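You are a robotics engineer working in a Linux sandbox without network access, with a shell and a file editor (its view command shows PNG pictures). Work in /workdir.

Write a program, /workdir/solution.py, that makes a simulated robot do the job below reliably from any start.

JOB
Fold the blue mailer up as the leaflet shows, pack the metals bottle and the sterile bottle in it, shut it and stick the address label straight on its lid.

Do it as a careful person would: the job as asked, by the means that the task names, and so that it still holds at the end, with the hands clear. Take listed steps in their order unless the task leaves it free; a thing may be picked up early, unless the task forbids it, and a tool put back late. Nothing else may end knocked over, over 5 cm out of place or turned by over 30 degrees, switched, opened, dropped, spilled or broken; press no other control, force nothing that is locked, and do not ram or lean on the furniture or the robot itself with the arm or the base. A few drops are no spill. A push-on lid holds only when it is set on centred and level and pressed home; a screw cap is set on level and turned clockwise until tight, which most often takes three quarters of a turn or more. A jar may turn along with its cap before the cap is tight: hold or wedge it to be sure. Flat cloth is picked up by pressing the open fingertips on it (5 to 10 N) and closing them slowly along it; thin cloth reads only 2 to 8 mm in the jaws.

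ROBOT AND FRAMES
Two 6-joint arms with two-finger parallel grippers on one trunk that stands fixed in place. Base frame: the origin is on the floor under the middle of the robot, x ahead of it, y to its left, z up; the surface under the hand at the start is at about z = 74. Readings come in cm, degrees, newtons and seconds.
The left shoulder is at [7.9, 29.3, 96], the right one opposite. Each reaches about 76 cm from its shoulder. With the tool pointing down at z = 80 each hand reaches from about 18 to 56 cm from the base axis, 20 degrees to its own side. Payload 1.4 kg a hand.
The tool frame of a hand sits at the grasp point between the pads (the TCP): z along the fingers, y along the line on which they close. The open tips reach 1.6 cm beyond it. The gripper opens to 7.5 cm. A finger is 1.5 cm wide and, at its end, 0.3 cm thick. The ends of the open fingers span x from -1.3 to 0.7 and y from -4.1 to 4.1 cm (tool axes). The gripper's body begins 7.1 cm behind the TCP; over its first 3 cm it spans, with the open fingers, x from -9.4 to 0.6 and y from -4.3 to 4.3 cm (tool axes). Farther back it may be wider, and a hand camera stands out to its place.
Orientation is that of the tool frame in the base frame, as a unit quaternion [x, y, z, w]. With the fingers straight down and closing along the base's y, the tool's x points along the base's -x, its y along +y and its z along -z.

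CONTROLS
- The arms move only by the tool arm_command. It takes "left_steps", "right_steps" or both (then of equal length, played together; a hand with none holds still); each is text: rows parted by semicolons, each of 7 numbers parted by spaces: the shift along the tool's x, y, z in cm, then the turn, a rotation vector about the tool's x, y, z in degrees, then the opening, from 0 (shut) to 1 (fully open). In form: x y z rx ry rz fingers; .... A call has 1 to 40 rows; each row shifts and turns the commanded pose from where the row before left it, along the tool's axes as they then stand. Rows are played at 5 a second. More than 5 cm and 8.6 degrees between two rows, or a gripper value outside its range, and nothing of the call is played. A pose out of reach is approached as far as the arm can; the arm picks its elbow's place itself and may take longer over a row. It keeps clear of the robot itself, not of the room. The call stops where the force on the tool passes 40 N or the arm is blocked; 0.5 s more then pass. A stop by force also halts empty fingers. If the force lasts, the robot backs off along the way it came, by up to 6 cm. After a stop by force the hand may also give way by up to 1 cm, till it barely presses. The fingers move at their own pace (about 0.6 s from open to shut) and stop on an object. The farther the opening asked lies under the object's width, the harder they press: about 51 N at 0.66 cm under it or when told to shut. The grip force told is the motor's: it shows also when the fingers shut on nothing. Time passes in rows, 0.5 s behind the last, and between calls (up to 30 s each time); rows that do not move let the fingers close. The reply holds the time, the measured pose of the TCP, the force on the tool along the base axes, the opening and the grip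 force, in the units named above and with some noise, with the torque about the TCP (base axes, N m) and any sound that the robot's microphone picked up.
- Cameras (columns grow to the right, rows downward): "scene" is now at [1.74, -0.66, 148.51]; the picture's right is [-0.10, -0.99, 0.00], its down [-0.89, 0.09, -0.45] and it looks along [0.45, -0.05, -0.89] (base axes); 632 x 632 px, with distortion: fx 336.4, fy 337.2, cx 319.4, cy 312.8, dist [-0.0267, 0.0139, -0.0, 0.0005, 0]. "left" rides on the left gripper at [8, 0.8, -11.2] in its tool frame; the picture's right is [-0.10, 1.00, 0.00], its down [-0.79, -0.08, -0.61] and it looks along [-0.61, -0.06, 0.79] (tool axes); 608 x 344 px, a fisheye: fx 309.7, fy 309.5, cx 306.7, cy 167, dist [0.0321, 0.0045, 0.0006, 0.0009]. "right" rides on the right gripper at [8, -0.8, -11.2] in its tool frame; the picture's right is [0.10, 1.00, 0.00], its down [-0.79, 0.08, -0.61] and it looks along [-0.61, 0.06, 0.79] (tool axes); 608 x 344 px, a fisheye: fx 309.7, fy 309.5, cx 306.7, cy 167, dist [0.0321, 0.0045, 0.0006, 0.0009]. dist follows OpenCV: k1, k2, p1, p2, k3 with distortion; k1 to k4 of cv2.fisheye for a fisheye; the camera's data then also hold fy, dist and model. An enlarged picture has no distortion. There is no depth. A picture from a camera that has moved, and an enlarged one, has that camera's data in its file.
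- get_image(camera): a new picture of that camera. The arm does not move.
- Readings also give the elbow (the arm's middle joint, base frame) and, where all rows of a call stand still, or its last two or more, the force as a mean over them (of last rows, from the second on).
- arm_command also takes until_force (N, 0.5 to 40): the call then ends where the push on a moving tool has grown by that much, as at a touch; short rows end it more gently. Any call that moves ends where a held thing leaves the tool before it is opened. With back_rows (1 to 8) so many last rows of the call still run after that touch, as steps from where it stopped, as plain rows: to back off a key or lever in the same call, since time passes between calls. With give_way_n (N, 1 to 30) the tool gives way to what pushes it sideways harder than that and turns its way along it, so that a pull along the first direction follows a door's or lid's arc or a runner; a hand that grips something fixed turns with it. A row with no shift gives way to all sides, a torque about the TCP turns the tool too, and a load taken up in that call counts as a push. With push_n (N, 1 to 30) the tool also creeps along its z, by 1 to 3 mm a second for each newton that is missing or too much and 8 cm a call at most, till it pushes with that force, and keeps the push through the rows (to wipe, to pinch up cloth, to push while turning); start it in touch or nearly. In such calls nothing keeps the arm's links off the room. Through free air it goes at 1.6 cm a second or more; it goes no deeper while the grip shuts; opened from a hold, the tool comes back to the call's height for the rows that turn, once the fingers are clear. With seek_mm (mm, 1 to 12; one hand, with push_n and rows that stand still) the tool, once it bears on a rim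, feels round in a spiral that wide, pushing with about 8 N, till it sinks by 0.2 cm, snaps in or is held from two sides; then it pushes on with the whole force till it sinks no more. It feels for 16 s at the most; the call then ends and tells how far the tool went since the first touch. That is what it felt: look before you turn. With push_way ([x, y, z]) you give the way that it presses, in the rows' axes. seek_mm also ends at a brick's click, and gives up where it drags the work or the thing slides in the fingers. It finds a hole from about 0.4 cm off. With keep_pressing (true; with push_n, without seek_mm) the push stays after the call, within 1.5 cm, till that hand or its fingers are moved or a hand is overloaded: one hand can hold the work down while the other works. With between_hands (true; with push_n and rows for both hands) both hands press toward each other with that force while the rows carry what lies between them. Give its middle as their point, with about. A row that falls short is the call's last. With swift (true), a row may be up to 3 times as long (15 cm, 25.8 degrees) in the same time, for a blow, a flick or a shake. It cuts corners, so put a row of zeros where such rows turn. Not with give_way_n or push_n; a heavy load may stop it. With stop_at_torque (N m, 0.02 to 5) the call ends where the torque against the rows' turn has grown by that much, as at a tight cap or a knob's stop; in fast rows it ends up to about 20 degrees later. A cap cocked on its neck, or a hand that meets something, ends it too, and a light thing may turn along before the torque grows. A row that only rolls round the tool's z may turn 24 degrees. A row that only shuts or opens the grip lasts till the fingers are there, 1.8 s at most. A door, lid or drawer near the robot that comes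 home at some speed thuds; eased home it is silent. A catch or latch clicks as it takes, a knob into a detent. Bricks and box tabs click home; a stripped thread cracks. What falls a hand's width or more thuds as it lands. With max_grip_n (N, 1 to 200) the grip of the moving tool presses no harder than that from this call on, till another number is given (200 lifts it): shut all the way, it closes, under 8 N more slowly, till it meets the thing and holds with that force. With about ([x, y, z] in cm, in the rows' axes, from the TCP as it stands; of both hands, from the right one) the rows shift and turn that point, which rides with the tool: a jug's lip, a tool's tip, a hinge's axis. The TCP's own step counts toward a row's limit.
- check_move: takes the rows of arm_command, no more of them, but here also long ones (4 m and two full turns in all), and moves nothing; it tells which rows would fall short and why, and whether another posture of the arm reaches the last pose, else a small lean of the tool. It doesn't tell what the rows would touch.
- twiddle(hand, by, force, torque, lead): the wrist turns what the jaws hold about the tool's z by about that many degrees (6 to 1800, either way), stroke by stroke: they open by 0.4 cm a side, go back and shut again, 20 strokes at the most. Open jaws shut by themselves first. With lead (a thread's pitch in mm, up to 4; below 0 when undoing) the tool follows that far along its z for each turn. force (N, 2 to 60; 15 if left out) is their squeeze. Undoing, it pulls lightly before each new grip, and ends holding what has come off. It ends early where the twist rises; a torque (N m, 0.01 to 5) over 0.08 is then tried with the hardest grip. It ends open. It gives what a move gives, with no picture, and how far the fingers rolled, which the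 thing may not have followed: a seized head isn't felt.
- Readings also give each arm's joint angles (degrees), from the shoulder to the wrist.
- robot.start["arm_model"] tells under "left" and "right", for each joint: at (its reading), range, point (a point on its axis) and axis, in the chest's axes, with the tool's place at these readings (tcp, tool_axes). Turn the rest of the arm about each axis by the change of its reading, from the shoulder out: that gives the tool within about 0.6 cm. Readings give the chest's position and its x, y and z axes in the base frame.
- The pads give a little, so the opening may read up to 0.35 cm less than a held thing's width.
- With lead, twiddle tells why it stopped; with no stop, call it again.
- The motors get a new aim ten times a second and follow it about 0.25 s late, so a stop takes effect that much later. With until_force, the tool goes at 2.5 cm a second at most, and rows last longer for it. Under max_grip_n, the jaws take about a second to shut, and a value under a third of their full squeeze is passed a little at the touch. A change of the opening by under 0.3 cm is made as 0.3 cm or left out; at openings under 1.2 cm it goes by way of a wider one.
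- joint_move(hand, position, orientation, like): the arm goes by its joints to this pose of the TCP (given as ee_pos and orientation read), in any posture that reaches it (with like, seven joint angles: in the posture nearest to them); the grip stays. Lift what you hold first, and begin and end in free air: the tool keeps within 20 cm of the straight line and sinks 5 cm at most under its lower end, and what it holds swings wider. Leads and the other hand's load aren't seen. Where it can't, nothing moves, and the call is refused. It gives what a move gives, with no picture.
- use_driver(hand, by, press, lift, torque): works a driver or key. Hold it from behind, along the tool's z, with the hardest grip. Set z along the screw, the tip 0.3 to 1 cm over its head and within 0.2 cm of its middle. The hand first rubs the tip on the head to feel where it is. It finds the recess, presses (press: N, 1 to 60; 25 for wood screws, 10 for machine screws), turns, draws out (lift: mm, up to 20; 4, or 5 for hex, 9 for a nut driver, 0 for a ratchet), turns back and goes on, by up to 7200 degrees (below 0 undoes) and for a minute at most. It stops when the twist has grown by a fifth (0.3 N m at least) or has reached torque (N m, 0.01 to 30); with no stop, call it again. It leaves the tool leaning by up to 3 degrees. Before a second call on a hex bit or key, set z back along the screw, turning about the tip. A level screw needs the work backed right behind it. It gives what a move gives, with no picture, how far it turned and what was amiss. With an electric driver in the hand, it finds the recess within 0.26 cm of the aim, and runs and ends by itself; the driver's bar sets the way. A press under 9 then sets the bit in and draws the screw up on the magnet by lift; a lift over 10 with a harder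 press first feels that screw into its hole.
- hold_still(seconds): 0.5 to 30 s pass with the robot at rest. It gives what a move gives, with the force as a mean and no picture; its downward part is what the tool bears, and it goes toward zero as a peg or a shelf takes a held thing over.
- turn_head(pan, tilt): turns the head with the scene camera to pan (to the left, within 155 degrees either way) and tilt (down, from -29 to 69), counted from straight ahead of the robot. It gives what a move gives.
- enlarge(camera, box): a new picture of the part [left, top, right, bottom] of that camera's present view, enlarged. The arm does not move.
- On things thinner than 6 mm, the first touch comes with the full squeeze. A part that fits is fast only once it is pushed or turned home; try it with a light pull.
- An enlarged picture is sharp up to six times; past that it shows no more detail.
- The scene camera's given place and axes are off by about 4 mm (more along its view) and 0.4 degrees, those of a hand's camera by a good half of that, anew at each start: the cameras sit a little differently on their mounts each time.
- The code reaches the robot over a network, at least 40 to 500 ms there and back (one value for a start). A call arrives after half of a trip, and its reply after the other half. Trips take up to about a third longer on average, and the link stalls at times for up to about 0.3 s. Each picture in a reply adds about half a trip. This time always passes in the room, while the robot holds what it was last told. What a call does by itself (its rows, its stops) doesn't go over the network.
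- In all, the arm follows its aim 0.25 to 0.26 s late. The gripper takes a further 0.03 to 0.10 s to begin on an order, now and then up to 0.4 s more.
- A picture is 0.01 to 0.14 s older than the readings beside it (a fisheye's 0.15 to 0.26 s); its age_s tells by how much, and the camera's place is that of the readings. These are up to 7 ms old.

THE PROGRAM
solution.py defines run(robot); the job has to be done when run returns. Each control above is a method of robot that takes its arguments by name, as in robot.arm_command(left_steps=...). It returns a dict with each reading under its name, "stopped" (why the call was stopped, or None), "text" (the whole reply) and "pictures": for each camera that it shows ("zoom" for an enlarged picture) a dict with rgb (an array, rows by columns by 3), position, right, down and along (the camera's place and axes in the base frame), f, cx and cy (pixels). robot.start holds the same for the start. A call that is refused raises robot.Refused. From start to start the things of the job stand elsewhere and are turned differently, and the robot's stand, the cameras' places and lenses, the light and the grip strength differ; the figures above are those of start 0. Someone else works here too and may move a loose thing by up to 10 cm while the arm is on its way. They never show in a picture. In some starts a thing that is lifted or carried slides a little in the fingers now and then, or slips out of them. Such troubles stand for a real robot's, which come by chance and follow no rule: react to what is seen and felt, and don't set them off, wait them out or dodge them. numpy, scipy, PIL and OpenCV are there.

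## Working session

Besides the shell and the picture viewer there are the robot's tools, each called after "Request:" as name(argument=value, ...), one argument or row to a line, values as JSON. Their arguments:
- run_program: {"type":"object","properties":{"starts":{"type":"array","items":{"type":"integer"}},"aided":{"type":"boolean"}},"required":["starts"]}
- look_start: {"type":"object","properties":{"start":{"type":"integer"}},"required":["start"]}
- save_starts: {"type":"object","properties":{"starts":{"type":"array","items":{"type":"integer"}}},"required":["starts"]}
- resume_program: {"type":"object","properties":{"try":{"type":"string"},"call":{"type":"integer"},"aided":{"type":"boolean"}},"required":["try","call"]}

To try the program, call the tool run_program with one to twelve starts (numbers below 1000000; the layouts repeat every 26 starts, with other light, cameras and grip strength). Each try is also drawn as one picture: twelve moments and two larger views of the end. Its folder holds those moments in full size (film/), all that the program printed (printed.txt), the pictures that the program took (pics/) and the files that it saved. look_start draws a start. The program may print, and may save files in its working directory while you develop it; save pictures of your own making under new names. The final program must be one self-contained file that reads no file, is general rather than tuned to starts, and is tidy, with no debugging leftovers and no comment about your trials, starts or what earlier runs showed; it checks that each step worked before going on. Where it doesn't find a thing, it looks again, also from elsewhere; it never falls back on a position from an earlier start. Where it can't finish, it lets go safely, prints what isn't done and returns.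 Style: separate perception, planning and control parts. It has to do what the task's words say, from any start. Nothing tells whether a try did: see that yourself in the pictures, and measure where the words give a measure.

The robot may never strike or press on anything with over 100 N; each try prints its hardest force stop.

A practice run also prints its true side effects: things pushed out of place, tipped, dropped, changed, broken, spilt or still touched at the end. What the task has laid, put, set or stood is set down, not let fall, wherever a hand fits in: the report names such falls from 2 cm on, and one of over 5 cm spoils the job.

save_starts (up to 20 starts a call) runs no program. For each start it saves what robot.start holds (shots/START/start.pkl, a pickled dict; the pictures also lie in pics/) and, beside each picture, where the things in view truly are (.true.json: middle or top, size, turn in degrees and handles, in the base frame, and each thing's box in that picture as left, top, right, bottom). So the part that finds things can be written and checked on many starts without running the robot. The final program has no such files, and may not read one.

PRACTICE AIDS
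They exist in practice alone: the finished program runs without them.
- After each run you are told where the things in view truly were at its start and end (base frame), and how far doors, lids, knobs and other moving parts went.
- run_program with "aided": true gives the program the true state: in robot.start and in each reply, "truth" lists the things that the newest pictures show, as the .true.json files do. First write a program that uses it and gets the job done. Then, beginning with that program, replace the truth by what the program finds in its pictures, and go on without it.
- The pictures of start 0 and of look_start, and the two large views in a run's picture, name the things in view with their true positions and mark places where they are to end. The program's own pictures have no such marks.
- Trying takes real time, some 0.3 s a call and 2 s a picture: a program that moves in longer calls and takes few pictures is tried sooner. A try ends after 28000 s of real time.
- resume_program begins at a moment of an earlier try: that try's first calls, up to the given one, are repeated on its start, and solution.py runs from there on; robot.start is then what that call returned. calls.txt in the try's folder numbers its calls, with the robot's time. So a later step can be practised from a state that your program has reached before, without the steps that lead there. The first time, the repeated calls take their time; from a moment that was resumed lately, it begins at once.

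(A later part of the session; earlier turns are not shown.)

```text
truly, at the start (base frame, cm): blue mailer middle [39.0, 12.2, 74.1], turned -99.0 degrees; metals bottle middle [44.2, 32.5, 75.9], turned -60.0 degrees; blue mailer inside top [39.4, 12.2, 74.2], turned -99.0 degrees; sterile bottle middle [55.3, 30.4, 75.7], turned -34.0 degrees; address label middle [45.3, -30.7, 81.5], turned -58.0 degrees; blue mailer right front ear middle [29.7, 1.9, 74.1], turned to -0.0 degrees (shut 90.0, open 0.0); blue mailer right inner wall middle [36.4, -5.1, 74.1], turned to 0.0 degrees (shut 90.0, open 0.0); blue mailer right wall top middle [36.8, -2.4, 74.1], turned to 0.0 degrees (shut 90.0, open 0.0); blue mailer right outer wall middle [37.2, 0.3, 74.1], turned to 0.0 degrees (shut 90.0, open 0.0); blue mailer right back ear middle [44.8, -0.4, 74.1], turned to 0.0 degrees (shut 90.0, open 0.0); blue mailer front wall middle [31.4, 13.4, 74.1], turned to -0.0 degrees (shut 90.0, open 0.0); blue mailer right lid wing middle [52.9, -0.6, 74.1], turned to 0.0 degrees (shut 90.0, open 0.0); blue mailer back wall middle [46.8, 11.0, 74.1], turned to -0.0 degrees (shut 90.0, open 0.0); label feeder middle [49.0, -28.4, 77.7], turned -58.0 degrees; blue mailer left inner wall middle [41.7, 29.5, 74.1], turned to -0.0 degrees (shut 90.0, open 0.0); blue mailer left front ear middle [33.2, 24.9, 74.1], turned to -0.0 degrees (shut 90.0, open 0.0)
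truly, at the end (base frame, cm): blue mailer middle [42.2, 7.8, 74.1], turned -94.0 degrees; metals bottle middle [43.0, 5.0, 75.9], turned -92.0 degrees; sterile bottle middle [42.7, 10.8, 75.9], turned -93.0 degrees; address label middle [42.5, 5.4, 79.2], turned -95.0 degrees; blue mailer right wall top middle [41.6, -1.5, 79.1], turned to 85.8 degrees (shut 90.0, open 0.0); blue mailer left wall top middle [42.9, 17.2, 79.1], turned to 93.5 degrees (shut 90.0, open 0.0); label feeder middle [49.0, -28.4, 77.7], turned -58.0 degrees; blue mailer right front ear middle [38.6, -1.3, 76.5], turned to 89.5 degrees (shut 90.0, open 0.0); blue mailer left front ear middle [39.9, 17.4, 76.5], turned to 89.5 degrees (shut 90.0, open 0.0); blue mailer right outer wall middle [41.6, -1.7, 76.6], turned to 89.5 degrees (shut 90.0, open 0.0); blue mailer right inner wall middle [41.6, -1.2, 76.7], turned to 93.3 degrees (shut 90.0, open 0.0); blue mailer left outer wall middle [42.9, 17.4, 76.6], turned to 89.5 degrees (shut 90.0, open 0.0); blue mailer right lid wing middle [41.5, -0.5, 77.1], turned to 103.1 degrees (shut 90.0, open 0.0); blue mailer left lid wing middle [42.7, 16.5, 77.1], turned to 93.2 degrees (shut 90.0, open 0.0); blue mailer left inner wall middle [42.9, 16.9, 76.6], turned to 85.7 degrees (shut 90.0, open 0.0); blue mailer front wall middle [36.9, 8.2, 76.6], turned to 89.3 degrees (shut 90.0, open 0.0)
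truly, parts that move: blue mailer right front ear turns from 90 (shut) to 0 (open) degrees: -0 at the start, -56.5 to 148.3 on the way, 89.5 at the end; blue mailer right inner wall turns from 90 (shut) to 0 (open) degrees: 0 at the start, 0 to 125.5 on the way, 93.3 at the end; blue mailer right wall top turns from 90 (shut) to 0 (open) degrees: 0 at the start, 0 to 87.9 on the way, 85.8 at the end; blue mailer right outer wall turns from 90 (shut) to 0 (open) degrees: 0 at the start, 0 to 90.6 on the way, 89.5 at the end; blue mailer right back ear turns from 90 (shut) to 0 (open) degrees: 0 at the start, -30.6 to 142.8 on the way, 89.5 at the end; blue mailer front wall turns from 90 (shut) to 0 (open) degrees: -0 at the start, -0 to 156.5 on the way, 89.3 at the end; blue mailer right lid wing turns from 90 (shut) to 0 (open) degrees: 0 at the start, 0 to 172 on the way, 103.1 at the end; blue mailer back wall turns from 90 (shut) to 0 (open) degrees: -0 at the start, -0.2 to 154.4 on the way, 91.1 at the end
THROUGH #702

start 241: the program ran to its end; ended at 1345 s after 659 calls; force stops 0; side effects: none; picture: runs/144_start241/film.png
truly, at the start (base frame, cm): blue mailer middle [38.0, 18.2, 74.1], turned -117.0 degrees; metals bottle middle [38.1, 41.3, 75.7], turned 1.0 degrees; blue mailer inside top [38.4, 18.0, 74.2], turned -117.0 degrees; sterile bottle middle [58.5, 34.8, 75.7], turned -59.0 degrees; address label middle [61.0, -19.4, 81.5], turned -125.0 degrees; blue mailer right inner wall middle [30.0, 2.6, 74.1], turned to 0.0 degrees (shut 90.0, open 0.0); blue mailer right wall top middle [31.2, 5.0, 74.1], turned to 0.0 degrees (shut 90.0, open 0.0); blue mailer right outer wall middle [32.5, 7.4, 74.1], turned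 to 0.0 degrees (shut 90.0, open 0.0); blue mailer right front ear middle [25.9, 11.3, 74.1], turned to -0.0 degrees (shut 90.0, open 0.0); blue mailer right back ear middle [39.5, 4.3, 74.1], turned to 0.0 degrees (shut 90.0, open 0.0); blue mailer right lid wing middle [47.1, 1.6, 74.1], turned to 0.0 degrees (shut 90.0, open 0.0); blue mailer front wall middle [31.1, 21.7, 74.1], turned to 0.0 degrees (shut 90.0, open 0.0); blue mailer left front ear middle [36.5, 32.0, 74.1], turned to -0.0 degrees (shut 90.0, open 0.0); blue mailer back wall middle [44.9, 14.6, 74.1], turned to -0.0 degrees (shut 90.0, open 0.0); blue mailer left outer wall middle [43.5, 28.9, 74.1], turned to 0.0 degrees (shut 90.0, open 0.0); blue mailer left wall top middle [44.8, 31.4, 74.1], turned to 0.0 degrees (shut 90.0, open 0.0)
truly, at the end (base frame, cm): blue mailer middle [42.9, 10.2, 74.1], turned -85.0 degrees; metals bottle middle [41.8, 13.1, 75.9], turned -86.0 degrees; sterile bottle middle [44.0, 7.2, 75.9], turned -87.0 degrees; address label middle [43.7, 8.0, 79.1], turned -86.0 degrees; blue mailer left wall top middle [42.2, 19.5, 79.1], turned to 86.0 degrees (shut 90.0, open 0.0); blue mailer right wall top middle [43.7, 0.9, 79.1], turned to 87.9 degrees (shut 90.0, open 0.0); blue mailer left front ear middle [39.2, 19.3, 76.5], turned to 89.5 degrees (shut 90.0, open 0.0); blue mailer right front ear middle [40.7, 0.6, 76.5], turned to 89.5 degrees (shut 90.0, open 0.0); blue mailer left outer wall middle [42.2, 19.8, 76.6], turned to 89.5 degrees (shut 90.0, open 0.0); blue mailer left inner wall middle [42.2, 19.3, 76.7], turned to 93.1 degrees (shut 90.0, open 0.0); blue mailer left lid wing middle [42.1, 18.7, 77.1], turned to 98.2 degrees (shut 90.0, open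 0.0); blue mailer right outer wall middle [43.7, 0.6, 76.6], turned to 89.5 degrees (shut 90.0, open 0.0); blue mailer right lid wing middle [43.5, 1.5, 77.1], turned to 92.4 degrees (shut 90.0, open 0.0); blue mailer right inner wall middle [43.7, 1.1, 76.7], turned to 91.2 degrees (shut 90.0, open 0.0); blue mailer front wall middle [37.6, 9.8, 76.6], turned to 89.2 degrees (shut 90.0, open 0.0); blue mailer tuck flap middle [37.8, 9.8, 76.5], turned to 88.6 degrees (shut 90.0, open 0.0)
truly, parts that move: blue mailer right inner wall turns from 90 (shut) to 0 (open) degrees: 0 at the start, 0 to 102.5 on the way, 91.2 at the end; blue mailer right wall top turns from 90 (shut) to 0 (open) degrees: 0 at the start, -1.3 to 101.3 on the way, 87.9 at the end; blue mailer right outer wall turns from 90 (shut) to 0 (open) degrees: 0 at the start, -0.1 to 90.6 on the way, 89.5 at the end; blue mailer right front ear turns from 90 (shut) to 0 (open) degrees: -0 at the start, -41.2 to 152 on the way, 89.5 at the end; blue mailer right back ear turns from 90 (shut) to 0 (open) degrees: 0 at the start, -53.5 to 148 on the way, 89.5 at the end; blue mailer right lid wing turns from 90 (shut) to 0 (open) degrees: 0 at the start, -0.7 to 172 on the way, 92.4 at the end; blue mailer front wall turns from 90 (shut) to 0 (open) degrees: 0 at the start, 0 to 152.7 on the way, 89.2 at the end; blue mailer left front ear turns from 90 (shut) to 0 (open) degrees: -0 at the start, -41.2 to 144.6 on the way, 89.5 at the end
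THROUGH #659

start 242: the program ran to its end; ended at 1389 s after 633 calls; force stops 0; side effects: none; picture: runs/144_start242/film.png
truly, at the start (base frame, cm): blue mailer middle [42.3, -6.0, 74.1], turned -69.0 degrees; metals bottle middle [66.5, 29.2, 75.7], turned -113.0 degrees; blue mailer inside top [42.7, -5.9, 74.2], turned -69.0 degrees; sterile bottle middle [61.8, 19.5, 75.7], turned -172.0 degrees; address label middle [49.8, -34.0, 81.5], turned -73.0 degrees; blue mailer front wall middle [35.0, -8.7, 74.1], turned to 0.0 degrees (shut 90.0, open 0.0); blue mailer right front ear middle [39.3, -19.6, 74.1], turned to -0.0 degrees (shut 90.0, open 0.0); blue mailer left front ear middle [31.1, 2.2, 74.1], turned to -0.0 degrees (shut 90.0, open 0.0); blue mailer right outer wall middle [46.6, -17.3, 74.1], turned to 0.0 degrees (shut 90.0, open 0.0); blue mailer right wall top middle [47.5, -19.9, 74.1], turned to 0.0 degrees (shut 90.0, open 0.0); blue mailer right inner wall middle [48.5, -22.4, 74.1], turned to 0.0 degrees (shut 90.0, open 0.0); blue mailer left outer wall middle [38.0, 5.3, 74.1], turned to 0.0 degrees (shut 90.0, open 0.0); blue mailer back wall middle [49.6, -3.3, 74.1], turned to -0.0 degrees (shut 90.0, open 0.0); blue mailer left wall top middle [37.1, 7.9, 74.1], turned to 0.0 degrees (shut 90.0, open 0.0); blue mailer right back ear middle [53.6, -14.2, 74.1], turned to 0.0 degrees (shut 90.0, open 0.0); blue mailer left inner wall middle [36.1, 10.4, 74.1], turned to 0.0 degrees (shut 90.0, open 0.0)
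truly, at the end (base frame, cm): blue mailer middle [44.6, 5.1, 74.1], turned -86.0 degrees; metals bottle middle [45.8, 2.4, 75.9], turned -86.0 degrees; sterile bottle middle [44.5, 8.1, 75.9], turned -87.0 degrees; address label middle [45.0, 3.0, 79.0], turned -87.0 degrees; blue mailer left wall top middle [44.0, 14.4, 79.1], turned to 94.9 degrees (shut 90.0, open 0.0); blue mailer right wall top middle [45.1, -4.3, 79.1], turned to 87.3 degrees (shut 90.0, open 0.0); blue mailer left front ear middle [41.0, 14.2, 76.5], turned to 89.5 degrees (shut 90.0, open 0.0); blue mailer right front ear middle [42.1, -4.4, 76.5], turned to 89.5 degrees (shut 90.0, open 0.0); blue mailer left outer wall middle [44.0, 14.7, 76.6], turned to 89.5 degrees (shut 90.0, open 0.0); blue mailer right outer wall middle [45.2, -4.5, 76.6], turned to 89.5 degrees (shut 90.0, open 0.0); blue mailer left inner wall middle [44.0, 14.2, 76.6], turned to 84.3 degrees (shut 90.0, open 0.0); blue mailer left lid wing middle [43.9, 13.7, 77.1], turned to 93.2 degrees (shut 90.0, open 0.0); blue mailer right inner wall middle [45.1, -4.0, 76.7], turned to 91.9 degrees (shut 90.0, open 0.0); blue mailer right lid wing middle [45.0, -3.2, 77.1], turned to 103.0 degrees (shut 90.0, open 0.0); label feeder middle [53.9, -32.7, 77.7], turned -73.0 degrees; blue mailer right back ear middle [48.1, -4.1, 76.4], turned to 89.5 degrees (shut 90.0, open 0.0)
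truly, parts that move: blue mailer front wall turns from 90 (shut) to 0 (open) degrees: 0 at the start, 0 to 147.4 on the way, 89.4 at the end; blue mailer right front ear turns from 90 (shut) to 0 (open) degrees: -0 at the start, -23.6 to 148.4 on the way, 89.5 at the end; blue mailer left front ear turns from 90 (shut) to 0 (open) degrees: -0 at the start, -23.6 to 148.7 on the way, 89.5 at the end; blue mailer right outer wall turns from 90 (shut) to 0 (open) degrees: 0 at the start, 0 to 90.6 on the way, 89.5 at the end; blue mailer right wall top turns from 90 (shut) to 0 (open) degrees: 0 at the start, 0 to 89.4 on the way, 87.3 at the end; blue mailer right inner wall turns from 90 (shut) to 0 (open) degrees: 0 at the start, 0 to 123.9 on the way, 91.9 at the end; blue mailer left outer wall turns from 90 (shut) to 0 (open) degrees: 0 at the start, -4.5 to 90.6 on the way, 89.5 at the end; blue mailer back wall turns from 90 (shut) to 0 (open) degrees: -0 at the start, -0.2 to 156.6 on the way, 90.9 at the end
THROUGH #633

start 243: the program ran to its end; ended at 1492 s after 702 calls; force stops 0; side effects: none; picture: runs/144_start243/film.png
truly, at the start (base frame, cm): blue mailer middle [49.9, -2.5, 74.1], turned 109.0 degrees; metals bottle middle [53.2, 35.5, 75.7], turned 3.0 degrees; blue mailer inside top [49.5, -2.7, 74.2], turned 109.0 degrees; sterile bottle middle [48.8, 25.1, 75.7], turned -111.0 degrees; address label middle [48.9, -29.6, 81.5], turned -120.0 degrees; blue mailer right lid wing middle [31.6, 2.5, 74.1], turned to 0.0 degrees (shut 90.0, open 0.0); blue mailer right back ear middle [38.9, 6.1, 74.1], turned to 0.0 degrees (shut 90.0, open 0.0); blue mailer right inner wall middle [44.3, 14.1, 74.1], turned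 to 0.0 degrees (shut 90.0, open 0.0); blue mailer right wall top middle [45.2, 11.5, 74.1], turned to 0.0 degrees (shut 90.0, open 0.0); blue mailer right outer wall middle [46.0, 8.9, 74.1], turned to 0.0 degrees (shut 90.0, open 0.0); label feeder middle [52.6, -31.8, 77.7], turned -120.0 degrees; blue mailer lid middle [35.2, -7.5, 74.1], turned to -0.0 degrees (shut 90.0, open 0.0); blue mailer back wall middle [42.5, -5.0, 74.1], turned to -0.0 degrees (shut 90.0, open 0.0); blue mailer right front ear middle [53.4, 10.9, 74.1], turned to -0.0 degrees (shut 90.0, open 0.0); blue mailer tuck flap middle [28.2, -9.8, 74.1], turned to -0.0 degrees (shut 90.0, open 0.0); blue mailer left lid wing middle [38.4, -17.6, 74.1], turned to 0.0 degrees (shut 90.0, open 0.0)
truly, at the end (base frame, cm): blue mailer middle [43.1, 4.5, 74.1], turned -92.0 degrees; metals bottle middle [43.5, 1.4, 75.9], turned -92.0 degrees; blue mailer inside top [43.5, 4.5, 74.2], turned -92.0 degrees; sterile bottle middle [43.4, 7.2, 75.9], turned -91.0 degrees; address label middle [43.1, 2.4, 79.0], turned -92.0 degrees; blue mailer right wall top middle [42.8, -4.9, 79.1], turned to 94.0 degrees (shut 90.0, open 0.0); blue mailer left wall top middle [43.5, 13.8, 79.1], turned to 84.9 degrees (shut 90.0, open 0.0); blue mailer right front ear middle [39.8, -4.8, 76.5], turned to 89.5 degrees (shut 90.0, open 0.0); blue mailer left front ear middle [40.4, 13.9, 76.5], turned to 89.5 degrees (shut 90.0, open 0.0); blue mailer right outer wall middle [42.8, -5.1, 76.6], turned to 89.5 degrees (shut 90.0, open 0.0); blue mailer right lid wing middle [42.7, -4.2, 77.1], turned to 92.7 degrees (shut 90.0, open 0.0); blue mailer right inner wall middle [42.8, -4.6, 76.6], turned to 85.2 degrees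 (shut 90.0, open 0.0); blue mailer left outer wall middle [43.5, 14.1, 76.6], turned to 89.5 degrees (shut 90.0, open 0.0); blue mailer left inner wall middle [43.4, 13.6, 76.7], turned to 94.2 degrees (shut 90.0, open 0.0); blue mailer left lid wing middle [43.3, 12.8, 77.1], turned to 103.2 degrees (shut 90.0, open 0.0); blue mailer right back ear middle [45.8, -5.0, 76.4], turned to 89.5 degrees (shut 90.0, open 0.0)
truly, parts that move: blue mailer right lid wing turns from 90 (shut) to 0 (open) degrees: 0 at the start, -1.1 to 172 on the way, 92.7 at the end; blue mailer right back ear turns from 90 (shut) to 0 (open) degrees: 0 at the start, -37.4 to 146.6 on the way, 89.5 at the end; blue mailer right inner wall turns from 90 (shut) to 0 (open) degrees: 0 at the start, 0 to 109 on the way, 85.2 at the end; blue mailer right wall top turns from 90 (shut) to 0 (open) degrees: 0 at the start, -1.3 to 103.7 on the way, 94 at the end; blue mailer right outer wall turns from 90 (shut) to 0 (open) degrees: 0 at the start, -5.1 to 90.6 on the way, 89.5 at the end; blue mailer lid turns from 90 (shut) to 0 (open) degrees: -0 at the start, -10.4 to 91.4 on the way, 91 at the end; blue mailer back wall turns from 90 (shut) to 0 (open) degrees: -0 at the start, -0.2 to 156 on the way, 91.3 at the end; blue mailer right front ear turns from 90 (shut) to 0 (open) degrees: -0 at the start, -35.4 to 144.7 on the way, 89.5 at the end
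THROUGH #702
```

```bash
cd /workdir; grep -n "^ [a-z!]\|^==\|STOP\|^  !\|stray" runs/144_start238/log.txt | cut -c1-150 | head -60; ls runs/144_start238/pics | grep left.png | tr '\n' ' '; cat p/20_perception.py | sed -n 1,330p
```

```text
1:== 0 finding the things
10: look#9 (48.0 -1.7 -63)d[-1.1 -0.2]+0 ov0.96 
11: label#10 exp [ 35.2 -36.  290. ] 7.5 seen [ 35.3 -35.8 284.7] true [36.5, -35.7, 81.5] -75.0 0  on box [ 24.8 -26.8   7.5] -12
12: find#10 label [ 35. -36. 285.] d [-1.2 -0.1] 0
13: find#11 metals  [ 39.  31. -50.] d [-1.1 -0.2] 0
14: find#12 sterile [ 59.  32. -68.] d [-1.2 -0.2] 0
16:== 1 laying the blank square
39: slide#12-21 6/6 -> [  40.    4. -101.]
44: look#24 (40.7 1.8 -89)d[-1.1 -0.1]+0 ov0.96 
46:== 2 checking the arms against the blank
51: look#27 (40.7 1.8 -89)d[-1.1 -0.1]+0 ov0.96 
70:  !calibrate#28-56: too few pictures show the blank
79: look#61 (40.8 1.8 -89)d[-1.  -0.1]+0 ov0.97 
98:  !calibrate#61-89: too few pictures show the blank
107: look#94 (40.8 1.8 -89)d[-1.  -0.1]+0 ov0.97 
126:  !calibrate#94-122: too few pictures show the blank
135: look#127 (40.8 1.8 -89)d[-1.  -0.1]+0 ov0.97 
000_left.png 039_left.png 043_left.png 047_left.png 051_left.png 055_left.png 058_left.png 062_left.png 066_left.png 069_left.png 081_left.png 085_left.png 088_left.png 092_left.png 095_left.png 099_left.png 102_left.png 106_left.png 109_left.png 120_left.png 124_left.png 127_left.png 131_left.png 134_left.png 138_left.png 141_left.png 144_left.png 148_left.png 

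# ======================================================================================================
# Perception
# ======================================================================================================

class View:
    """A picture and the camera that took it."""

    BLUE = 0.21

    def __init__(self, picture, mount_error=np.zeros(6)):
        self.rgb = picture['rgb']
        self.focal = np.array([picture['f'], picture.get('fy', picture['f'])])
        self.centre = np.array([picture['cx'], picture['cy']])
        self.model, self.dist = picture.get('model'), picture.get('dist')
        axes = np.column_stack([picture['right'], picture['down'], picture['along']])
        self.given = np.array(picture['position'], float), Rotation.from_matrix(axes).as_matrix()
        self.pose = self.corrected(mount_error)
        self.smooth = cv2.GaussianBlur(self.rgb.astype(np.float32), (0, 0), 1.0)
        red, _, blue = self.smooth.transpose(2, 0, 1)
        self.blueness = (blue - red) / (blue + red + 12)
        self.brightness = self.smooth.mean(2)

    def corrected(self, error):
        """The camera's pose after a shift and a turn along its own axes."""
        position, axes = self.given
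        return position + axes @ error[:3], axes @ turn_of(error[3:])

    def project(self, points, pose=None):
        position, axes = pose or self.pose
        local = (np.asarray(points, float) - position) @ axes
        across, depth, k = local[..., :2], local[..., 2:], self.dist
        if self.model == 'fisheye':
            radius = np.linalg.norm(across, axis=-1, keepdims=True) + 1e-9
            angle = np.arctan2(radius, depth)
            flat = across / radius * angle * np.polyval([*k[3::-1], 1], angle ** 2)
        else:
            flat = across / np.maximum(depth, 1e-3)
            if self.model:
                square = np.minimum((flat ** 2).sum(-1, keepdims=True), 4)
                tangential = np.array([k[3], k[2]])
                flat = (flat * (np.polyval([k[4], k[1], k[0], 1], square) + 2 * (flat @ tangential)[..., None])
                        + tangential * square)
        return flat * self.focal + self.centre

    @staticmethod
    def sample(image, pixels, outside=np.nan):
        return map_coordinates(image, [pixels[..., 1], pixels[..., 0]], order=1, cval=outside)

    def from_above(self, corner, size, step, height=TABLE):
        """The picture on a level plane, indexed by x and y, and the point that each of its pixels shows."""
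        x, y = np.meshgrid(*(corner[i] + np.arange(0, size[i], step) for i in (0, 1)), indexing='ij')
        points = np.dstack([x, y, np.full_like(x, height)])
        return cv2.remap(self.smooth, self.project(points).astype(np.float32), None, cv2.INTER_LINEAR), points


class Rim:
    """The points on the mailer's outlines that a camera sees, and the way out of the card at each."""

    STEP = 0.5

    def __init__(self, view, mailer, pose=None, names=PANELS):
        self.view, self.pose = view, pose or view.pose
        parts = [(name, *self._outline(name)) for name in names]
        self.names = np.concatenate([[name] * len(flat) for name, flat, _, _ in parts])
        self.flat, along, self.cut = (np.concatenate([part[i] for part in parts]) for i in (1, 2, 3))
        points = self.points(mailer)
        pixels = view.project(points, self.pose)
        tangent = view.project(self.points(mailer, self.flat + 0.05 * along), self.pose) - pixels
        self.length = np.linalg.norm(tangent, axis=1) + 1e-9
        normal = tangent[:, ::-1] * (1, -1) / self.length[:, None]
        beyond = self.points(mailer, self.flat + 0.3 * along[:, ::-1] * (1, -1))
        self.normal = normal * np.sign(((view.project(beyond, self.pose) - pixels) * normal).sum(1))[:, None]
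        self.length /= np.median(self.length)
        self.pixels = pixels
        inside = np.all((pixels > 3) & (pixels < np.array(view.rgb.shape[1::-1]) - 4), axis=1)
        nearer = mailer.first_hit(self.pose[0], points) < 1 - 0.25 / np.linalg.norm(points - self.pose[0], axis=1)
        self.on_silhouette = np.isinf(mailer.first_hit(self.pose[0], beyond))
        self.keep(inside & ~nearer & (self.length > 0.25))

    @staticmethod
    @functools.cache
    def _outline(name):
        """Points round a flat panel, anticlockwise, with the outline's direction and whether it is a cut edge."""
        corners = np.array(PANELS[name][3], float)
        corners = corners[::int(np.sign(cv2.contourArea(corners.astype(np.float32), oriented=True)))]
        points, along = [], []
        for a, b in zip(corners, np.roll(corners, -1, 0)):
            count = int(np.linalg.norm(b - a) / Rim.STEP)
            points += [a + (b - a) * (i + 0.5) / count for i in range(count)]
            along += [unit(b - a)] * count
        points, along = np.array(points).reshape(-1, 2), np.array(along).reshape(-1, 2)
        neighbour = panel_at(points + 0.12 * along[:, ::-1] * (1, -1))
        joined = [i for i, other in enumerate(PANELS)
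                  if name == PANELS[other][0] or other == PANELS[name][0] or {name, other} == {'base', 'back'}]
        return points, along, ~np.isin(neighbour, joined)

    def keep(self, chosen):
        for field in ('names', 'flat', 'cut', 'length', 'normal', 'pixels', 'on_silhouette'):
            setattr(self, field, getattr(self, field)[chosen])

    def points(self, mailer, flat=None):
        """The points in the base frame, each on that face of the card which is turned to the camera."""
        flat = self.flat if flat is None else flat
        points = np.empty((len(flat), 3))
        for name in set(self.names):
            own = self.names == name
            normal = mailer.axes @ mailer.normal(name)
            points[own] = mailer.placed(name, flat[own])
            points[own] += normal * CARD / 2 * np.sign(normal @ (self.pose[0] - points[own][0]))
        return points

    def match_silhouette(self, reach):
        """Keeps the points of the silhouette near which the blue ends in the picture, and notes where."""
        self.keep(self.on_silhouette)
        offsets = np.arange(-reach - 3, reach + 3.01, 0.5)
        lines = self.pixels[:, None] + self.normal[:, None] * offsets[:, None]
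        blue, bright = (View.sample(image, lines) for image in (self.view.blueness, self.view.brightness))
        fall = np.nan_to_num(blue[:, 4:-8] - blue[:, 8:-4])
        rows, best = np.arange(len(lines)), np.clip(fall.argmax(1), 1, fall.shape[1] - 2)
        before, peak, after = (fall[rows, best + i] for i in (-1, 0, 1))
        fraction = np.clip((before - after) / np.minimum(2 * (before - 2 * peak + after), -1e-6), -1, 1)
        self.pixels = self.pixels + self.normal * (offsets[best + 6] + fraction / 2)[:, None]
        found = ((peak > 0.08) & (blue[rows, best] > View.BLUE) & (blue[rows, best + 12] < View.BLUE)
                 & (bright[rows, best + 12] > bright[rows, best]))
        self.keep(found)
        return found.mean() if len(found) else 0.0

    def misfit(self, points, pose):
        """How many pixels each point lies outside its match."""
        return ((self.view.project(points, pose) - self.pixels) * self.normal).sum(1)


def robust(misfits, scale=1.0):
    """Residuals whose squares grow only slowly for outliers."""
    return np.sign(misfits) * np.sqrt(np.log1p((misfits / scale) ** 2))


def shrunk(image, scale):
    return cv2.resize(image.astype(np.float32), None, fx=scale, fy=scale, interpolation=cv2.INTER_AREA)


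class MailerFinder:
    """Fits the mailer's place and its crease angles to one picture of the head camera.

    Other blue is given as the points on the table's plane that it covers in the picture; these count for nothing.
    """

    def __init__(self, view, other_blue):
        self.view = view
        self.shrink = 1.0
        self.blue = self.counted = None
        self.clear = np.ones(view.blueness.shape, np.uint8)
        for pixel in view.project(other_blue, view.given).astype(int).tolist():
            cv2.circle(self.clear, pixel, int(view.focal[0] / 180) + 1, 0, -1)
        logs = np.log(view.smooth + 8)
        self.gradient = np.dstack([cv2.Sobel(logs, -1, *order, scale=1 / 8) for order in ((1, 0), (0, 1))])

    def _prepare(self, mailer, cell, anywhere=False):
        """Makes a small picture of the blue patches at the mailer, with pixels of about that many cm."""
        distance = np.linalg.norm(mailer.origin - self.view.pose[0])
        self.shrink = min(1.0, distance / self.view.focal[0] / cell)
        blue = cv2.morphologyEx((self.view.blueness > View.BLUE).astype(np.uint8), cv2.MORPH_OPEN, np.ones((3, 3)))
        outlines, _ = cv2.findContours(cv2.morphologyEx(blue, cv2.MORPH_CLOSE, np.ones((9, 9))), cv2.RETR_EXTERNAL,
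                                       cv2.CHAIN_APPROX_SIMPLE)
        drawn = cv2.convexHull(self.view.project(mailer.cloud()).astype(np.int32))
        patches = [line for line in outlines if cv2.contourArea(line) > 15 * (self.view.focal[0] / distance) ** 2
                   and (anywhere or cv2.intersectConvexConvex(drawn, cv2.convexHull(line))[0] > cv2.contourArea(line) / 4)]
        self.blue = shrunk(cv2.drawContours(0 * blue, patches, -1, 1, -1) * self.clear, self.shrink)
        self.counted = shrunk(self.clear, self.shrink)

    def silhouette(self, mailer):
        picture = np.zeros(self.blue.shape, np.uint8)
        for name in PANELS:
            corners = (self.view.project(mailer.outline(name)) + 0.5) * self.shrink - 0.5
            cv2.fillPoly(picture, [np.round(corners * 16).astype(np.int32)], 1, shift=4)
        return picture * self.counted

    def overlap(self, mailer):
        drawn = self.silhouette(mailer)
        return np.minimum(drawn, self.blue).sum() / max(1.0, np.maximum(drawn, self.blue).sum())

    def stray(self, mailer):
        """The share of the blue that lies well outside the mailer; hands that hide some of it add nothing."""
        self._prepare(mailer, 0.3)
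        return (self.blue * (1 - cv2.dilate(self.silhouette(mailer), np.ones((9, 9))))).sum() / max(1.0, self.blue.sum())

    def _shifted_onto_blue(self, mailer, reach):
        pad = int(reach * self.shrink * self.view.focal[0] / np.linalg.norm(mailer.origin - self.view.pose[0])) + 1
        fits = cv2.matchTemplate(np.pad(self.blue, pad), self.silhouette(mailer), cv2.TM_CCORR)
        shift = (np.array(cv2.minMaxLoc(fits)[3]) - pad) / self.shrink
        pixels = self.view.project(mailer.origin + np.array([0 * X, X, Y]))
        move = np.linalg.solve((pixels[1:] - pixels[0]).T, shift)
        return mailer.moved(*(mailer.origin[:2] + move), mailer.yaw)

    def search(self, guess, reach, turn):
        """The place within that reach and turn of a guess where the mailer covers the blue best."""
        self._prepare(guess, 0.6, anywhere=True)
        turned = [guess.moved(*guess.origin[:2], guess.yaw + change) for change in np.arange(-turn, turn + 1, 6)]
        found = [self._shifted_onto_blue(self._shifted_onto_blue(mailer, reach), 3) for mailer in turned]
        return max(found, key=self.overlap)

    def _edge_support(self, mailer, names):
        """How well the cut edges of some panels lie on edges of the picture, in cm of length."""
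        rim = Rim(self.view, mailer, names=names)
        rim.keep(rim.cut)
        spots = rim.pixels[:, None] + rim.normal[:, None] * np.arange(-2, 2.1)[:, None]
        columns, rows = np.round(spots).astype(int).transpose(2, 0, 1)
        gradient = self.gradient[rows, columns].reshape(*rows.shape, 2, 3)
        across = np.linalg.norm(np.einsum('nkic,ni->nkc', gradient, rim.normal), axis=2)
        strength = across ** 3 / ((gradient ** 2).sum((2, 3)) + 1e-9)
        return ((np.clip(strength.max(1, initial=0) / 0.06, 0, 1) - 0.4) * np.minimum(rim.length, 1)).sum() * Rim.STEP

    def scan(self, mailer, name, angles):
        """The mailer with that one of the angles at a crease which explains the picture best."""
        carried = [other for other in PANELS if name in lineage(other)]
        area = (np.linalg.norm(mailer.origin - self.view.pose[0]) / self.view.focal[0] / self.shrink) ** 2

        def worth(state):
            wrong = np.abs(self.silhouette(state) - self.blue).sum() * area
            return self._edge_support(state, carried) - wrong - abs(state.angles[name] - mailer.angles[name]) / 100

        return max((mailer.folded({name: angle}) for angle in angles), key=worth)

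    def refine(self, mailer, spreads, reaches=(8, 4, 3)):
        """Moves the silhouette onto the picture's; spreads tells which creases may turn, and about how far."""
        names, first = list(spreads), mailer
        spread = np.array([5, 5, 20, *spreads.values()], float)

        def state(values):
            return Mailer(*(first.origin[:2] + values[:2]), first.yaw + values[2],
                          first.angles | {name: first.angles[name] + change for name, change in zip(names, values[3:])})

        values = np.zeros(len(spread))
        for reach in reaches:
            rim = Rim(self.view, state(values))
            rim.match_silhouette(reach)
            values = least_squares(lambda v: np.r_[robust(rim.misfit(rim.points(state(v)), None), reach / 3), v / spread],
                                   values, x_scale=spread, max_nfev=6).x
        return state(values)

    def fit(self, guess, ranges, locked=()):
        """The mailer as the picture shows it, and how well it fits; ranges gives the angles that creases may have."""
        def scanned(mailer, step):
            self._prepare(mailer, 0.2)
            for name, (low, high) in ranges.items():
                mailer = self.scan(mailer, name, np.r_[mailer.angles[name], np.arange(low, high + 1, step)])
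            return mailer

        spreads = {name: 3.0 for name, angle in guess.angles.items() if angle and name not in locked} | dict.fromkeys(ranges, 8.0)
        self._prepare(guess, 0.2)
        mailer = self.refine(scanned(guess, 6), spreads)
        if self.overlap(mailer) < 0.95:
            moved = self.refine(scanned(self.search(guess, 14, 60), 6), spreads)
            mailer = max(mailer, moved, key=self.overlap)
        mailer = scanned(mailer, 3)
        refined = self.refine(mailer, spreads)
        if self.overlap(refined) > self.overlap(mailer) - 0.02:
            mailer = refined
        return mailer, self.overlap(mailer)


def fit_lid(view, mailer):
    """The mailer with the angles of lid and tuck flap that a hand camera's picture from the side shows."""
    shrink, reach = 0.5, 7
    weights = np.where(view.blueness > View.BLUE, 1, -1)
    for gripper in (np.s_[115:, :235], np.s_[115:, 375:], np.s_[255:]):
        weights[gripper] = 0
    weights = np.pad(shrunk(weights, shrink), reach)

    def worth(state):
        drawn = np.zeros(np.subtract(weights.shape, 2 * reach), np.uint8)
        for name in PANELS:
            cv2.fillPoly(drawn, [np.round(view.project(state.outline(name)) * shrink * 16).astype(np.int32)], 1, shift=4)
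        return cv2.matchTemplate(weights, drawn.astype(np.float32), cv2.TM_CCORR).max()

    def best(lids, tucks):
        return max((mailer.folded({'lid': lid, 'tuck': tuck}) for lid, tuck in grid(lids, tucks)), key=worth)

    rough = best(np.arange(-18, 91, 6), np.arange(0, 100, 12)).angles
    return best(rough['lid'] + np.arange(-4.5, 5, 1.5), rough['tuck'] + np.arange(-12, 13, 3))


class Sighting:
    """A hand camera's picture of the flat blank, with the state of the arm that held the camera."""

    def __init__(self, view, arm):
        self.view, self.hand, self.chain = view, arm.hand, arm.chain
        self.q, self.sense, self.load = arm.q.copy(), arm.sense.copy(), arm.chain.load(arm.q)
        (tcp, axes), (position, camera) = arm.reading, view.given
        self.mount = (position - tcp) @ axes, axes.T @ camera
        self.rim = None

    def camera(self, errors):
        tcp, axes = self.chain.pose(self.q + errors.slack(self.load, self.sense))
        return tcp + errors.base + axes @ (self.mount[0] + errors.shift), axes @ errors.turn @ self.mount[1]

    def match(self, blank, errors):
        """Finds the blank's outline in the picture; tells whether that worked."""
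        position, axes = self.camera(errors)

        def pose(change):
            return position + change[:3], axes @ turn_of(change[3:])

        rim = Rim(self.view, blank, (position, axes))
        rim.keep(rim.on_silhouette)
        if len(rim.names) < 40:
            return False
        points = rim.points(blank)
        blue = cv2.GaussianBlur((self.view.blueness > View.BLUE).astype(np.float32), (0, 0), 4)

        def contrast(change):
            pixels = self.view.project(points, pose(change))
            return np.nansum(View.sample(blue, pixels - 6 * rim.normal) - View.sample(blue, pixels + 6 * rim.normal))

        change = max((np.array([0, 0, 0, *turn]) for turn in itertools.product(range(-9, 10), range(-9, 10), (-5, 0, 5))),
                     key=contrast)
        for reach in (16, 10, 6, 3):
            rim = Rim(self.view, blank, pose(change))
            share = rim.match_silhouette(reach)
            points = rim.points(blank)
            change = least_squares(lambda c: np.r_[robust(rim.misfit(points, pose(c)), reach / 4), c / (1, 1, 1, 6, 6, 6)],
                                   change).x
        self.rim = rim
        return len(points) >= 40 and share > 0.45 and np.median(np.abs(rim.misfit(points, pose(change)))) < 0.7


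def fit_arm(blank, sightings):
    """The arm's errors that fit its pictures of the flat blank best, and each picture's misfit in pixels."""
```

```bash
cd /workdir && python3 - <<'P'
import cv2,numpy as np,glob
fs=sorted(glob.glob('runs/144_start238/pics/*_left.png'))[1:10]
ims=[cv2.imread(f) for f in fs]
rows=[np.hstack(ims[i:i+3]) for i in (0,3,6)]
cv2.imwrite('v.png',cv2.resize(np.vstack(rows),None,fx=0.8,fy=0.8,interpolation=cv2.INTER_AREA))
P
sed -n 330,494p p/20_perception.py; sed -n 46,80p runs/144_start238/log.txt | cut -c1-200
```

```text
    """The arm's errors that fit its pictures of the flat blank best, and each picture's misfit in pixels."""
    points = [sighting.rim.points(blank) for sighting in sightings]

    def misfits(values):
        errors = Errors(values)
        return [sighting.rim.misfit(seen, sighting.camera(errors)) for sighting, seen in zip(sightings, points)]

    values = Errors.USUAL
    for scale in (20.0, 5.0, 1.5):
        values = least_squares(lambda v: np.r_[robust(np.concatenate(misfits(v)), scale) / 3, (v - Errors.USUAL) / Errors.SPREAD],
                               values, x_scale=Errors.SPREAD, max_nfev=10).x
    return Errors(values), [np.median(np.abs(misfit)) for misfit in misfits(values)]


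def fit_head(view, blank):
    """The head camera's error on its mount, as the known shape of the flat blank shows it."""
    spread = np.array([.35, .35, .6, .35, .35, .35, 2, 2, 3])
    rim = Rim(view, blank)
    rim.match_silhouette(5)
    places = blank.local(rim.points(blank))

    def misfit(values):
        mailer = blank.moved(*(np.r_[blank.origin[:2], blank.yaw] + values[6:]))
        return np.r_[robust(rim.misfit(mailer.world(places), view.corrected(values[:6])), 1.5) / 3, values / spread]

    return least_squares(misfit, np.zeros(9), x_scale=spread).x[:6]


def table_edge(view):
    """How far ahead the table's near edge is: coming from the table, the first line on which the colour changes."""
    picture, points = view.from_above((13, -40), (35, 80), 0.25)
    colour = np.log(picture + 8)
    bare = (colour[..., 2] - colour[..., 0] < View.BLUE) & (picture.min(2) > 0)
    change = np.abs(colour[3:] - colour[:-3]).max(2)
    change = np.array([np.percentile(line[seen], 35) if seen.any() else 0 for line, seen in zip(change, bare[3:] & bare[:-3])])
    farthest = np.flatnonzero(change > min(0.06, change.max() / 2)).max()
    row = max(range(max(0, farthest - 4), farthest + 1), key=lambda i: change[i])
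    return points[row + 1, 0, 0]


def table_colour(view):
    """The logarithm of the bare table's colour."""
    picture = view.from_above((38, -50), (24, 100), 1)[0].reshape(-1, 3)
    picture = picture[picture[:, 2] < 1.4 * picture[:, 0]]
    return np.log(np.median(picture[picture[:, 1] > 0.7 * np.percentile(picture[:, 1], 70)], axis=0) + 8)


def find_leaflet(view):
    """Points on the table's plane along the foot of the leaflet, a white board that leans back, and behind its blue figures."""
    picture, points = view.from_above((48, -35), (62, 95), 0.4)
    red, green, blue = (np.log(picture + 8) - table_colour(view)).transpose(2, 0, 1)
    white = ((red - green > 0.025) & (red + 4 * (red - green) > 0.22)).astype(np.uint8)
    white = cv2.morphologyEx(cv2.morphologyEx(white, cv2.MORPH_CLOSE, np.ones((3, 3))), cv2.MORPH_OPEN, np.ones((3, 3)))
    board = np.zeros_like(white)
    for outline in cv2.findContours(white, cv2.RETR_EXTERNAL, cv2.CHAIN_APPROX_SIMPLE)[0]:
        patch = cv2.morphologyEx(cv2.drawContours(0 * white, [outline], -1, 1, -1), cv2.MORPH_CLOSE, np.ones((1, 41)))
        if patch[blue - red > 0.4].sum() > 30:
            board |= patch
    feet = [points[column.argmax(), i] for i, column in enumerate(board.T) if i % 5 == 0 and column.any()]
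    return np.reshape(feet, (-1, 3)), points[(board > 0) & (blue - red > 0.3)]


def outline_marks(image, weight, half_width, ends, height, margins):
    """Marks for a level rectangle that is higher in an image than what lies round it."""
    marks = []
    for margin, sign in itertools.product(margins, (1, -1)):
        us = np.linspace(0.4 - half_width, half_width - 0.4, int(3 * half_width))
        vs = np.linspace(ends[0] + 0.4, ends[1] - 0.4, int(1.5 * (ends[1] - ends[0])))
        inset = sign * margin
        points = np.vstack([grid((inset - half_width, half_width - inset), vs, [height]),
                            grid(us, (ends[0] + inset, ends[1] - inset), [height])])
        marks.append((image, sign * weight / len(margins), points))
    return marks


def fit_marks(view, marks, guess, reach, turn):
    """The frame near a guess in which marks fit a picture best, and how well they do.

    Each mark is an image, a weight and places in the frame; it scores the image's mean over these places.
    """
    def worth(poses):
        turns, origins = np.exp(1j * np.radians(poses[:, 2:])), poses[:, :2] @ [[1], [1j]]
        total = 0
        for image, weight, places in marks:
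            flat = origins + turns * (places[:, :2] @ [1, 1j])
            points = np.dstack([flat.real, flat.imag, np.broadcast_to(TABLE + places[:, 2], flat.shape)])
            total += weight * View.sample(image, view.project(points), 0).mean(1)
        return total

    shifts, turns = np.arange(-reach, reach + 0.01, 0.5), np.arange(-turn, turn + 0.01, 10)
    poses = guess.pose + grid(shifts, shifts, turns)
    for size, kept in ((0.45, 16), (0.2, 3), (0.08, 1)):
        changes = grid(*[np.linspace(-size, size, 7)] * 3) * (1, 1, 20)
        poses = (poses[worth(poses).argsort()[-kept:], None] + changes).reshape(-1, 3)
    worths = worth(poses)
    return Frame(*poses[worths.argmax()]), worths.max()


def tint(picture, channel):
    """How much one colour channel stands out over the other two, from 0 to 1."""
    colour = np.log(picture + 8)
    return np.clip((colour[..., channel] - np.delete(colour, channel, -1).max(-1) - 0.08) / 0.15, 0, 1)


CAP_CHANNEL = {'metals bottle': 0, 'sterile bottle': 1}


def spot_bottles(view, name):
    """Roughly where a bottle may be, likeliest first: patches that have the colour of its cap."""
    picture, points = view.from_above((14, -60), (66, 120), 0.3, TABLE + 2.5)
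    strength = cv2.GaussianBlur(tint(picture, CAP_CHANNEL[name]), (0, 0), 3)
    while strength.max() > 0.2:
        point = points.reshape(-1, 3)[strength.argmax()]
        yield Frame(*point[:2], 0)
        strength[np.linalg.norm(points - point, axis=2) < 6] = 0


def fit_bottle(view, name, guess, reach=4.0, turn=180):
    """The frame of a lying bottle, with v toward its cap; None if the picture doesn't show it there."""
    colour, bright = tint(view.smooth, CAP_CHANNEL[name]), np.log(view.brightness + 8)
    marks = [(colour, 1.0, grid((-.8, 0, .8), (2.5, 2.9, 3.3), [2.8])),
             (colour, 0.6, grid((-1.1, -.4, .4, 1.1), (.6, 1.1), [BOTTLE])),
             (colour, -1.5, grid((-1.3, 0, 1.3), (-3, -2, -1, 0), [BOTTLE])),
             (colour, -0.5, grid((-1.9, 1.9), (.5, 1.2, 2.9), [BOTTLE])),
             *outline_marks(bright, 1.5, 1.6, (-3.45, 1.55), BOTTLE, (0.2, 0.45))]
    frame, worth = fit_marks(view, marks, guess, reach, turn)
    return frame if worth > 0.9 else None


def spot_labels(view, edge):
    """Roughly where the label may be, likeliest first: white patches that jut out over the edge of a dark block."""
    picture, points = view.from_above((edge, -65), (60, 130), 0.5, TABLE + FEEDER_TOP)
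    red, _, blue = (np.log(picture + 8) - table_colour(view)).transpose(2, 0, 1).astype(np.float32)
    light = np.clip(red, -0.3, 0.2)
    dark = np.clip(-red, 0, 0.5) * (blue - red < 0.4) * (picture.min(2) > 0)
    around = grid(*[np.arange(-12, 12.1, 0.5)] * 2)

    def mean(image, part):
        return cv2.filter2D(image, -1, (part / part.sum()).reshape(49, 49), borderType=cv2.BORDER_CONSTANT)

    def worth(yaw):
        u, v = (around @ rot(Z, yaw)[:2, :2]).T
        beside = (abs(u) > 3.4) & (abs(u) < 5.5) & (v > -0.5) & (v < 4)
        feeder = [mean(dark, part) for part in (beside & (u > 0), beside & (u < 0), (abs(u) < 5.5) & (v > 4.6) & (v < 9.5))]
        return np.min(feeder, axis=0) + mean(light, (abs(u) < 2.6) & (abs(v) < 3.8))

    yaws = np.arange(0, 360, 10)
    worths = np.array([worth(yaw) for yaw in yaws])
    while worths.max() > 0.25:
        turn, *cell = np.unravel_index(worths.argmax(), worths.shape)
        yield Frame(*points[tuple(cell)][:2], yaws[turn])
        worths[:, np.linalg.norm(points - points[tuple(cell)], axis=2) < 8] = 0


def fit_label(view, guess, height, slope=0.0, reach=2.0, turn=20):
    """The frame of the label near a guess; None if the picture doesn't show it there.

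    A label in the hand slopes down along its v, and only the middle parts of its long edges count.
    """
    light = np.log(view.smooth[..., 0] + 8)
    marks = [(image, weight, places[np.abs(places[:, 1]) < (2.5 if slope else 5)] @ rot(X, slope) + height * Z)
             for image, weight, places in outline_marks(light, 1, 2.83, (-4.05, 4.05), 0, (0.06, 0.15, 0.4))]
    frame, _ = fit_marks(view, marks, guess, reach, turn)
    inside, outside = (View.sample(light, view.project(frame.world(places)), 0) for _, _, places in marks[2::3])
    return frame if np.mean(inside - outside > 0.1) > 0.8 else None
== 2 checking the arms against the blank
   25  | [-0.1  1.1] 0
       aim [-38.5 -15.   24. ] push [0. 0. 0.] q [-23.  -3. 105.  79.  90. -23.] lag [-0.  -0.  -0.1  0.   0.1 -0.3] trim [0. 0. 0. 0. 0. 0.] off 0.4 1 12
   26  | [-0.1  1.1] 0
       aim [ 41.5 -16.5  24. ] push [0. 0. 0.] q [-23.  -3. 105.  79.  90. -24.] lag [-0.1  0.   0.1  0.2  0.2  0.4] trim [0. 0. 0. 0. 0. 0.] off 0.5 1 9
 look#27 (40.7 1.8 -89)d[-1.1 -0.1]+0 ov0.96 
   29  L[-12.2  -4.9   8. ]7.5/0 <44 F[ 0.  2. -1.] | [-0.1  1. ] 0
       aim [-12.1  -4.8   8. ] push [0. 0. 0.] q [ 14.   7. 148. -12.  58. -21.] lag [-0.1  0.6 -0.6  0.3 -0.3  0. ] trim [0. 0. 0. 0. 0. 0.] off 0.7 2 12
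   32  L[-5.  -6.2  6.9]7.5/0 <31 F[-3. -3.  1.] | [-0.1  1. ] 0
       aim [-5.1 -5.9  7. ] push [0. 0. 0.] q [ 41.  11. 140.  -6.  83. -51.] lag [-0.4  0.1 -0.4  0.1  0.2 -0.1] trim [0. 0. 0. 0. 0. 0.] off 0.3 2 11
   35  L[-2.7 -0.5  8.7]7.5/0 <11 F[-2. -3. -2.] | [-0.1  1. ] 0
       aim [-3.  -0.9  8. ] push [0. 0. 0.] q [ 38.  37.  86.  49.  82. -52.] lag [-0.   1.2 -0.1  0.9 -0.1  0.2] trim [0. 0. 0. 0. 0. 0.] off 0.8 1 7
   38  L[-7.9  4.2  8.9]7.5/0 <0 F[-3. -8.  0.] | [-0.1  1. ] 0
       aim [-7.9  4.1  9. ] push [0. 0. 0.] q [25. 60. 47. 78. 88. 10.] lag [ 0.2  0.3 -0.7  0.6  0.1  0.2] trim [0. 0. 0. 0. 0. 0.] off 0.8 2 17
   41  L[ 6.2 -0.5  7.7]7.5/0 <12 F[ 3.  4. -1.] | [-0.1  1. ] 0
       aim [ 6.  -0.1  8. ] push [0. 0. 0.] q [ 46.  36.  94.  23. 102.  40.] lag [-0.6 -0.2 -0.1 -0.1 -0.1 -0.2] trim [0. 0. 0. 0. 0. 0.] off 1.5 3 10
   44  L[-4.1 -0.2  6.4]7.5/0 <0 F[1. 2. 1.] | [-0.1  1. ] 0
       aim [-4.   0.1  7. ] push [0. 0. 0.] q [ 38.  27. 112.  18. 108.  45.] lag [-0.1 -0.8 -0.5  0.4 -0.1 -0.4] trim [0. 0. 0. 0. 0. 0.] off 0.6 1 5
   47  L[-10.1   0.3   6.9]7.5/0 <63 F[0. 1. 2.] | [-0.1  1. ] 0
       aim [-10.    0.2   7. ] push [0. 0. 0.] q [  3.  37. 120.  -2.  29.   6.] lag [ 0.1  0.   0.  -0.1 -0.6  0.2] trim [0. 0. 0. 0. 0. 0.] off 0.6 2 14
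   50  L[-7.8  9.9  9.2]7.5/0 <55 F[ 1. -1. -2.] | [-0.1  1. ] 0
       aim [-7.8  9.1  8. ] push [0. 0. 0.] q [ 6. 63. 57. 56. 34. 11.] lag [-0.   1.7  0.2  1.   0.  -0.1] trim [0. 0. 0. 0. 0. 0.] off 0.5 2 6
   53  L[-9.9  4.8  7.5]7.5/0 <53 F[1. 1. 0.] | [-0.1  1. ] 0
       aim [-9.9  5.2  8. ] push [0. 0. 0.] q [  5.  33. 128. -23.  48.  50.] lag [ 0.1 -0.8 -0.3  0.   0.3  0.2] trim [0. 0. 0. 0. 0. 0.] off 0.6 2 9
  !calibrate#28-56: too few pictures show the blank
   57  L[-9.9  4.8  7.4]7.5/0 <52 F[-1.  0.  2.] | [-0.1  1. ] 0
       aim [-9.9  4.9  7.5] push [0. 0. 0.] q [  5.  33. 127. -23.  48.  50.] lag [-0.2 -0.1  0.2 -0.5 -0.   0.2] trim [0. 0. 0. 0. 0. 0.] off 0.8 2 4
   58  L[-10.    4.6   7.3]7.5/0 <52 F[ 1.  0. -3.] | [-0.1  1. ] 0
       aim [-9.9  4.8  7.4] push [0. 0. 0.] q [  5.  33. 127. -22.  48.  50.] lag [ 0.2  0.  -0.1 -0.6  0.3 -0. ] trim [0. 0. 0. 0. 0. 0.] off 1.5 2 5
   59  L[-12.7   3.   12.4]7.5/0 <52 F[ 1.  4. -2.] | [-0.1  1. ] 0
       aim [-12.8   3.1  12.6] push [0. 0. 0.] q [  0.  21. 129.  -8.  45.  45.] lag [-0.1 -0.2  0.2 -0.5 -0.1  0.4] trim [0. 0. 0. 0. 0. 0.] off 0.9 1 9
   60  | [-0.1  1. ] 0
       aim [-38.5 -15.2  24. ] push [0. 0. 0.] q [-23.  -3. 105.  80.  90. -23.] lag [-0.1  0.5 -0.4 -0.2  0.4 -0.4] trim [0. 0. 0. 0. 0. 0.] off 0.7 1 13
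 look#61 (40.8 1.8 -89)d[-1.  -0.1]+0 ov0.97 
   62  L[-12.1  -4.8   8.2]7.5/0 <44 F[-1.  3. -1.] | [-0.1  1. ] 0
```

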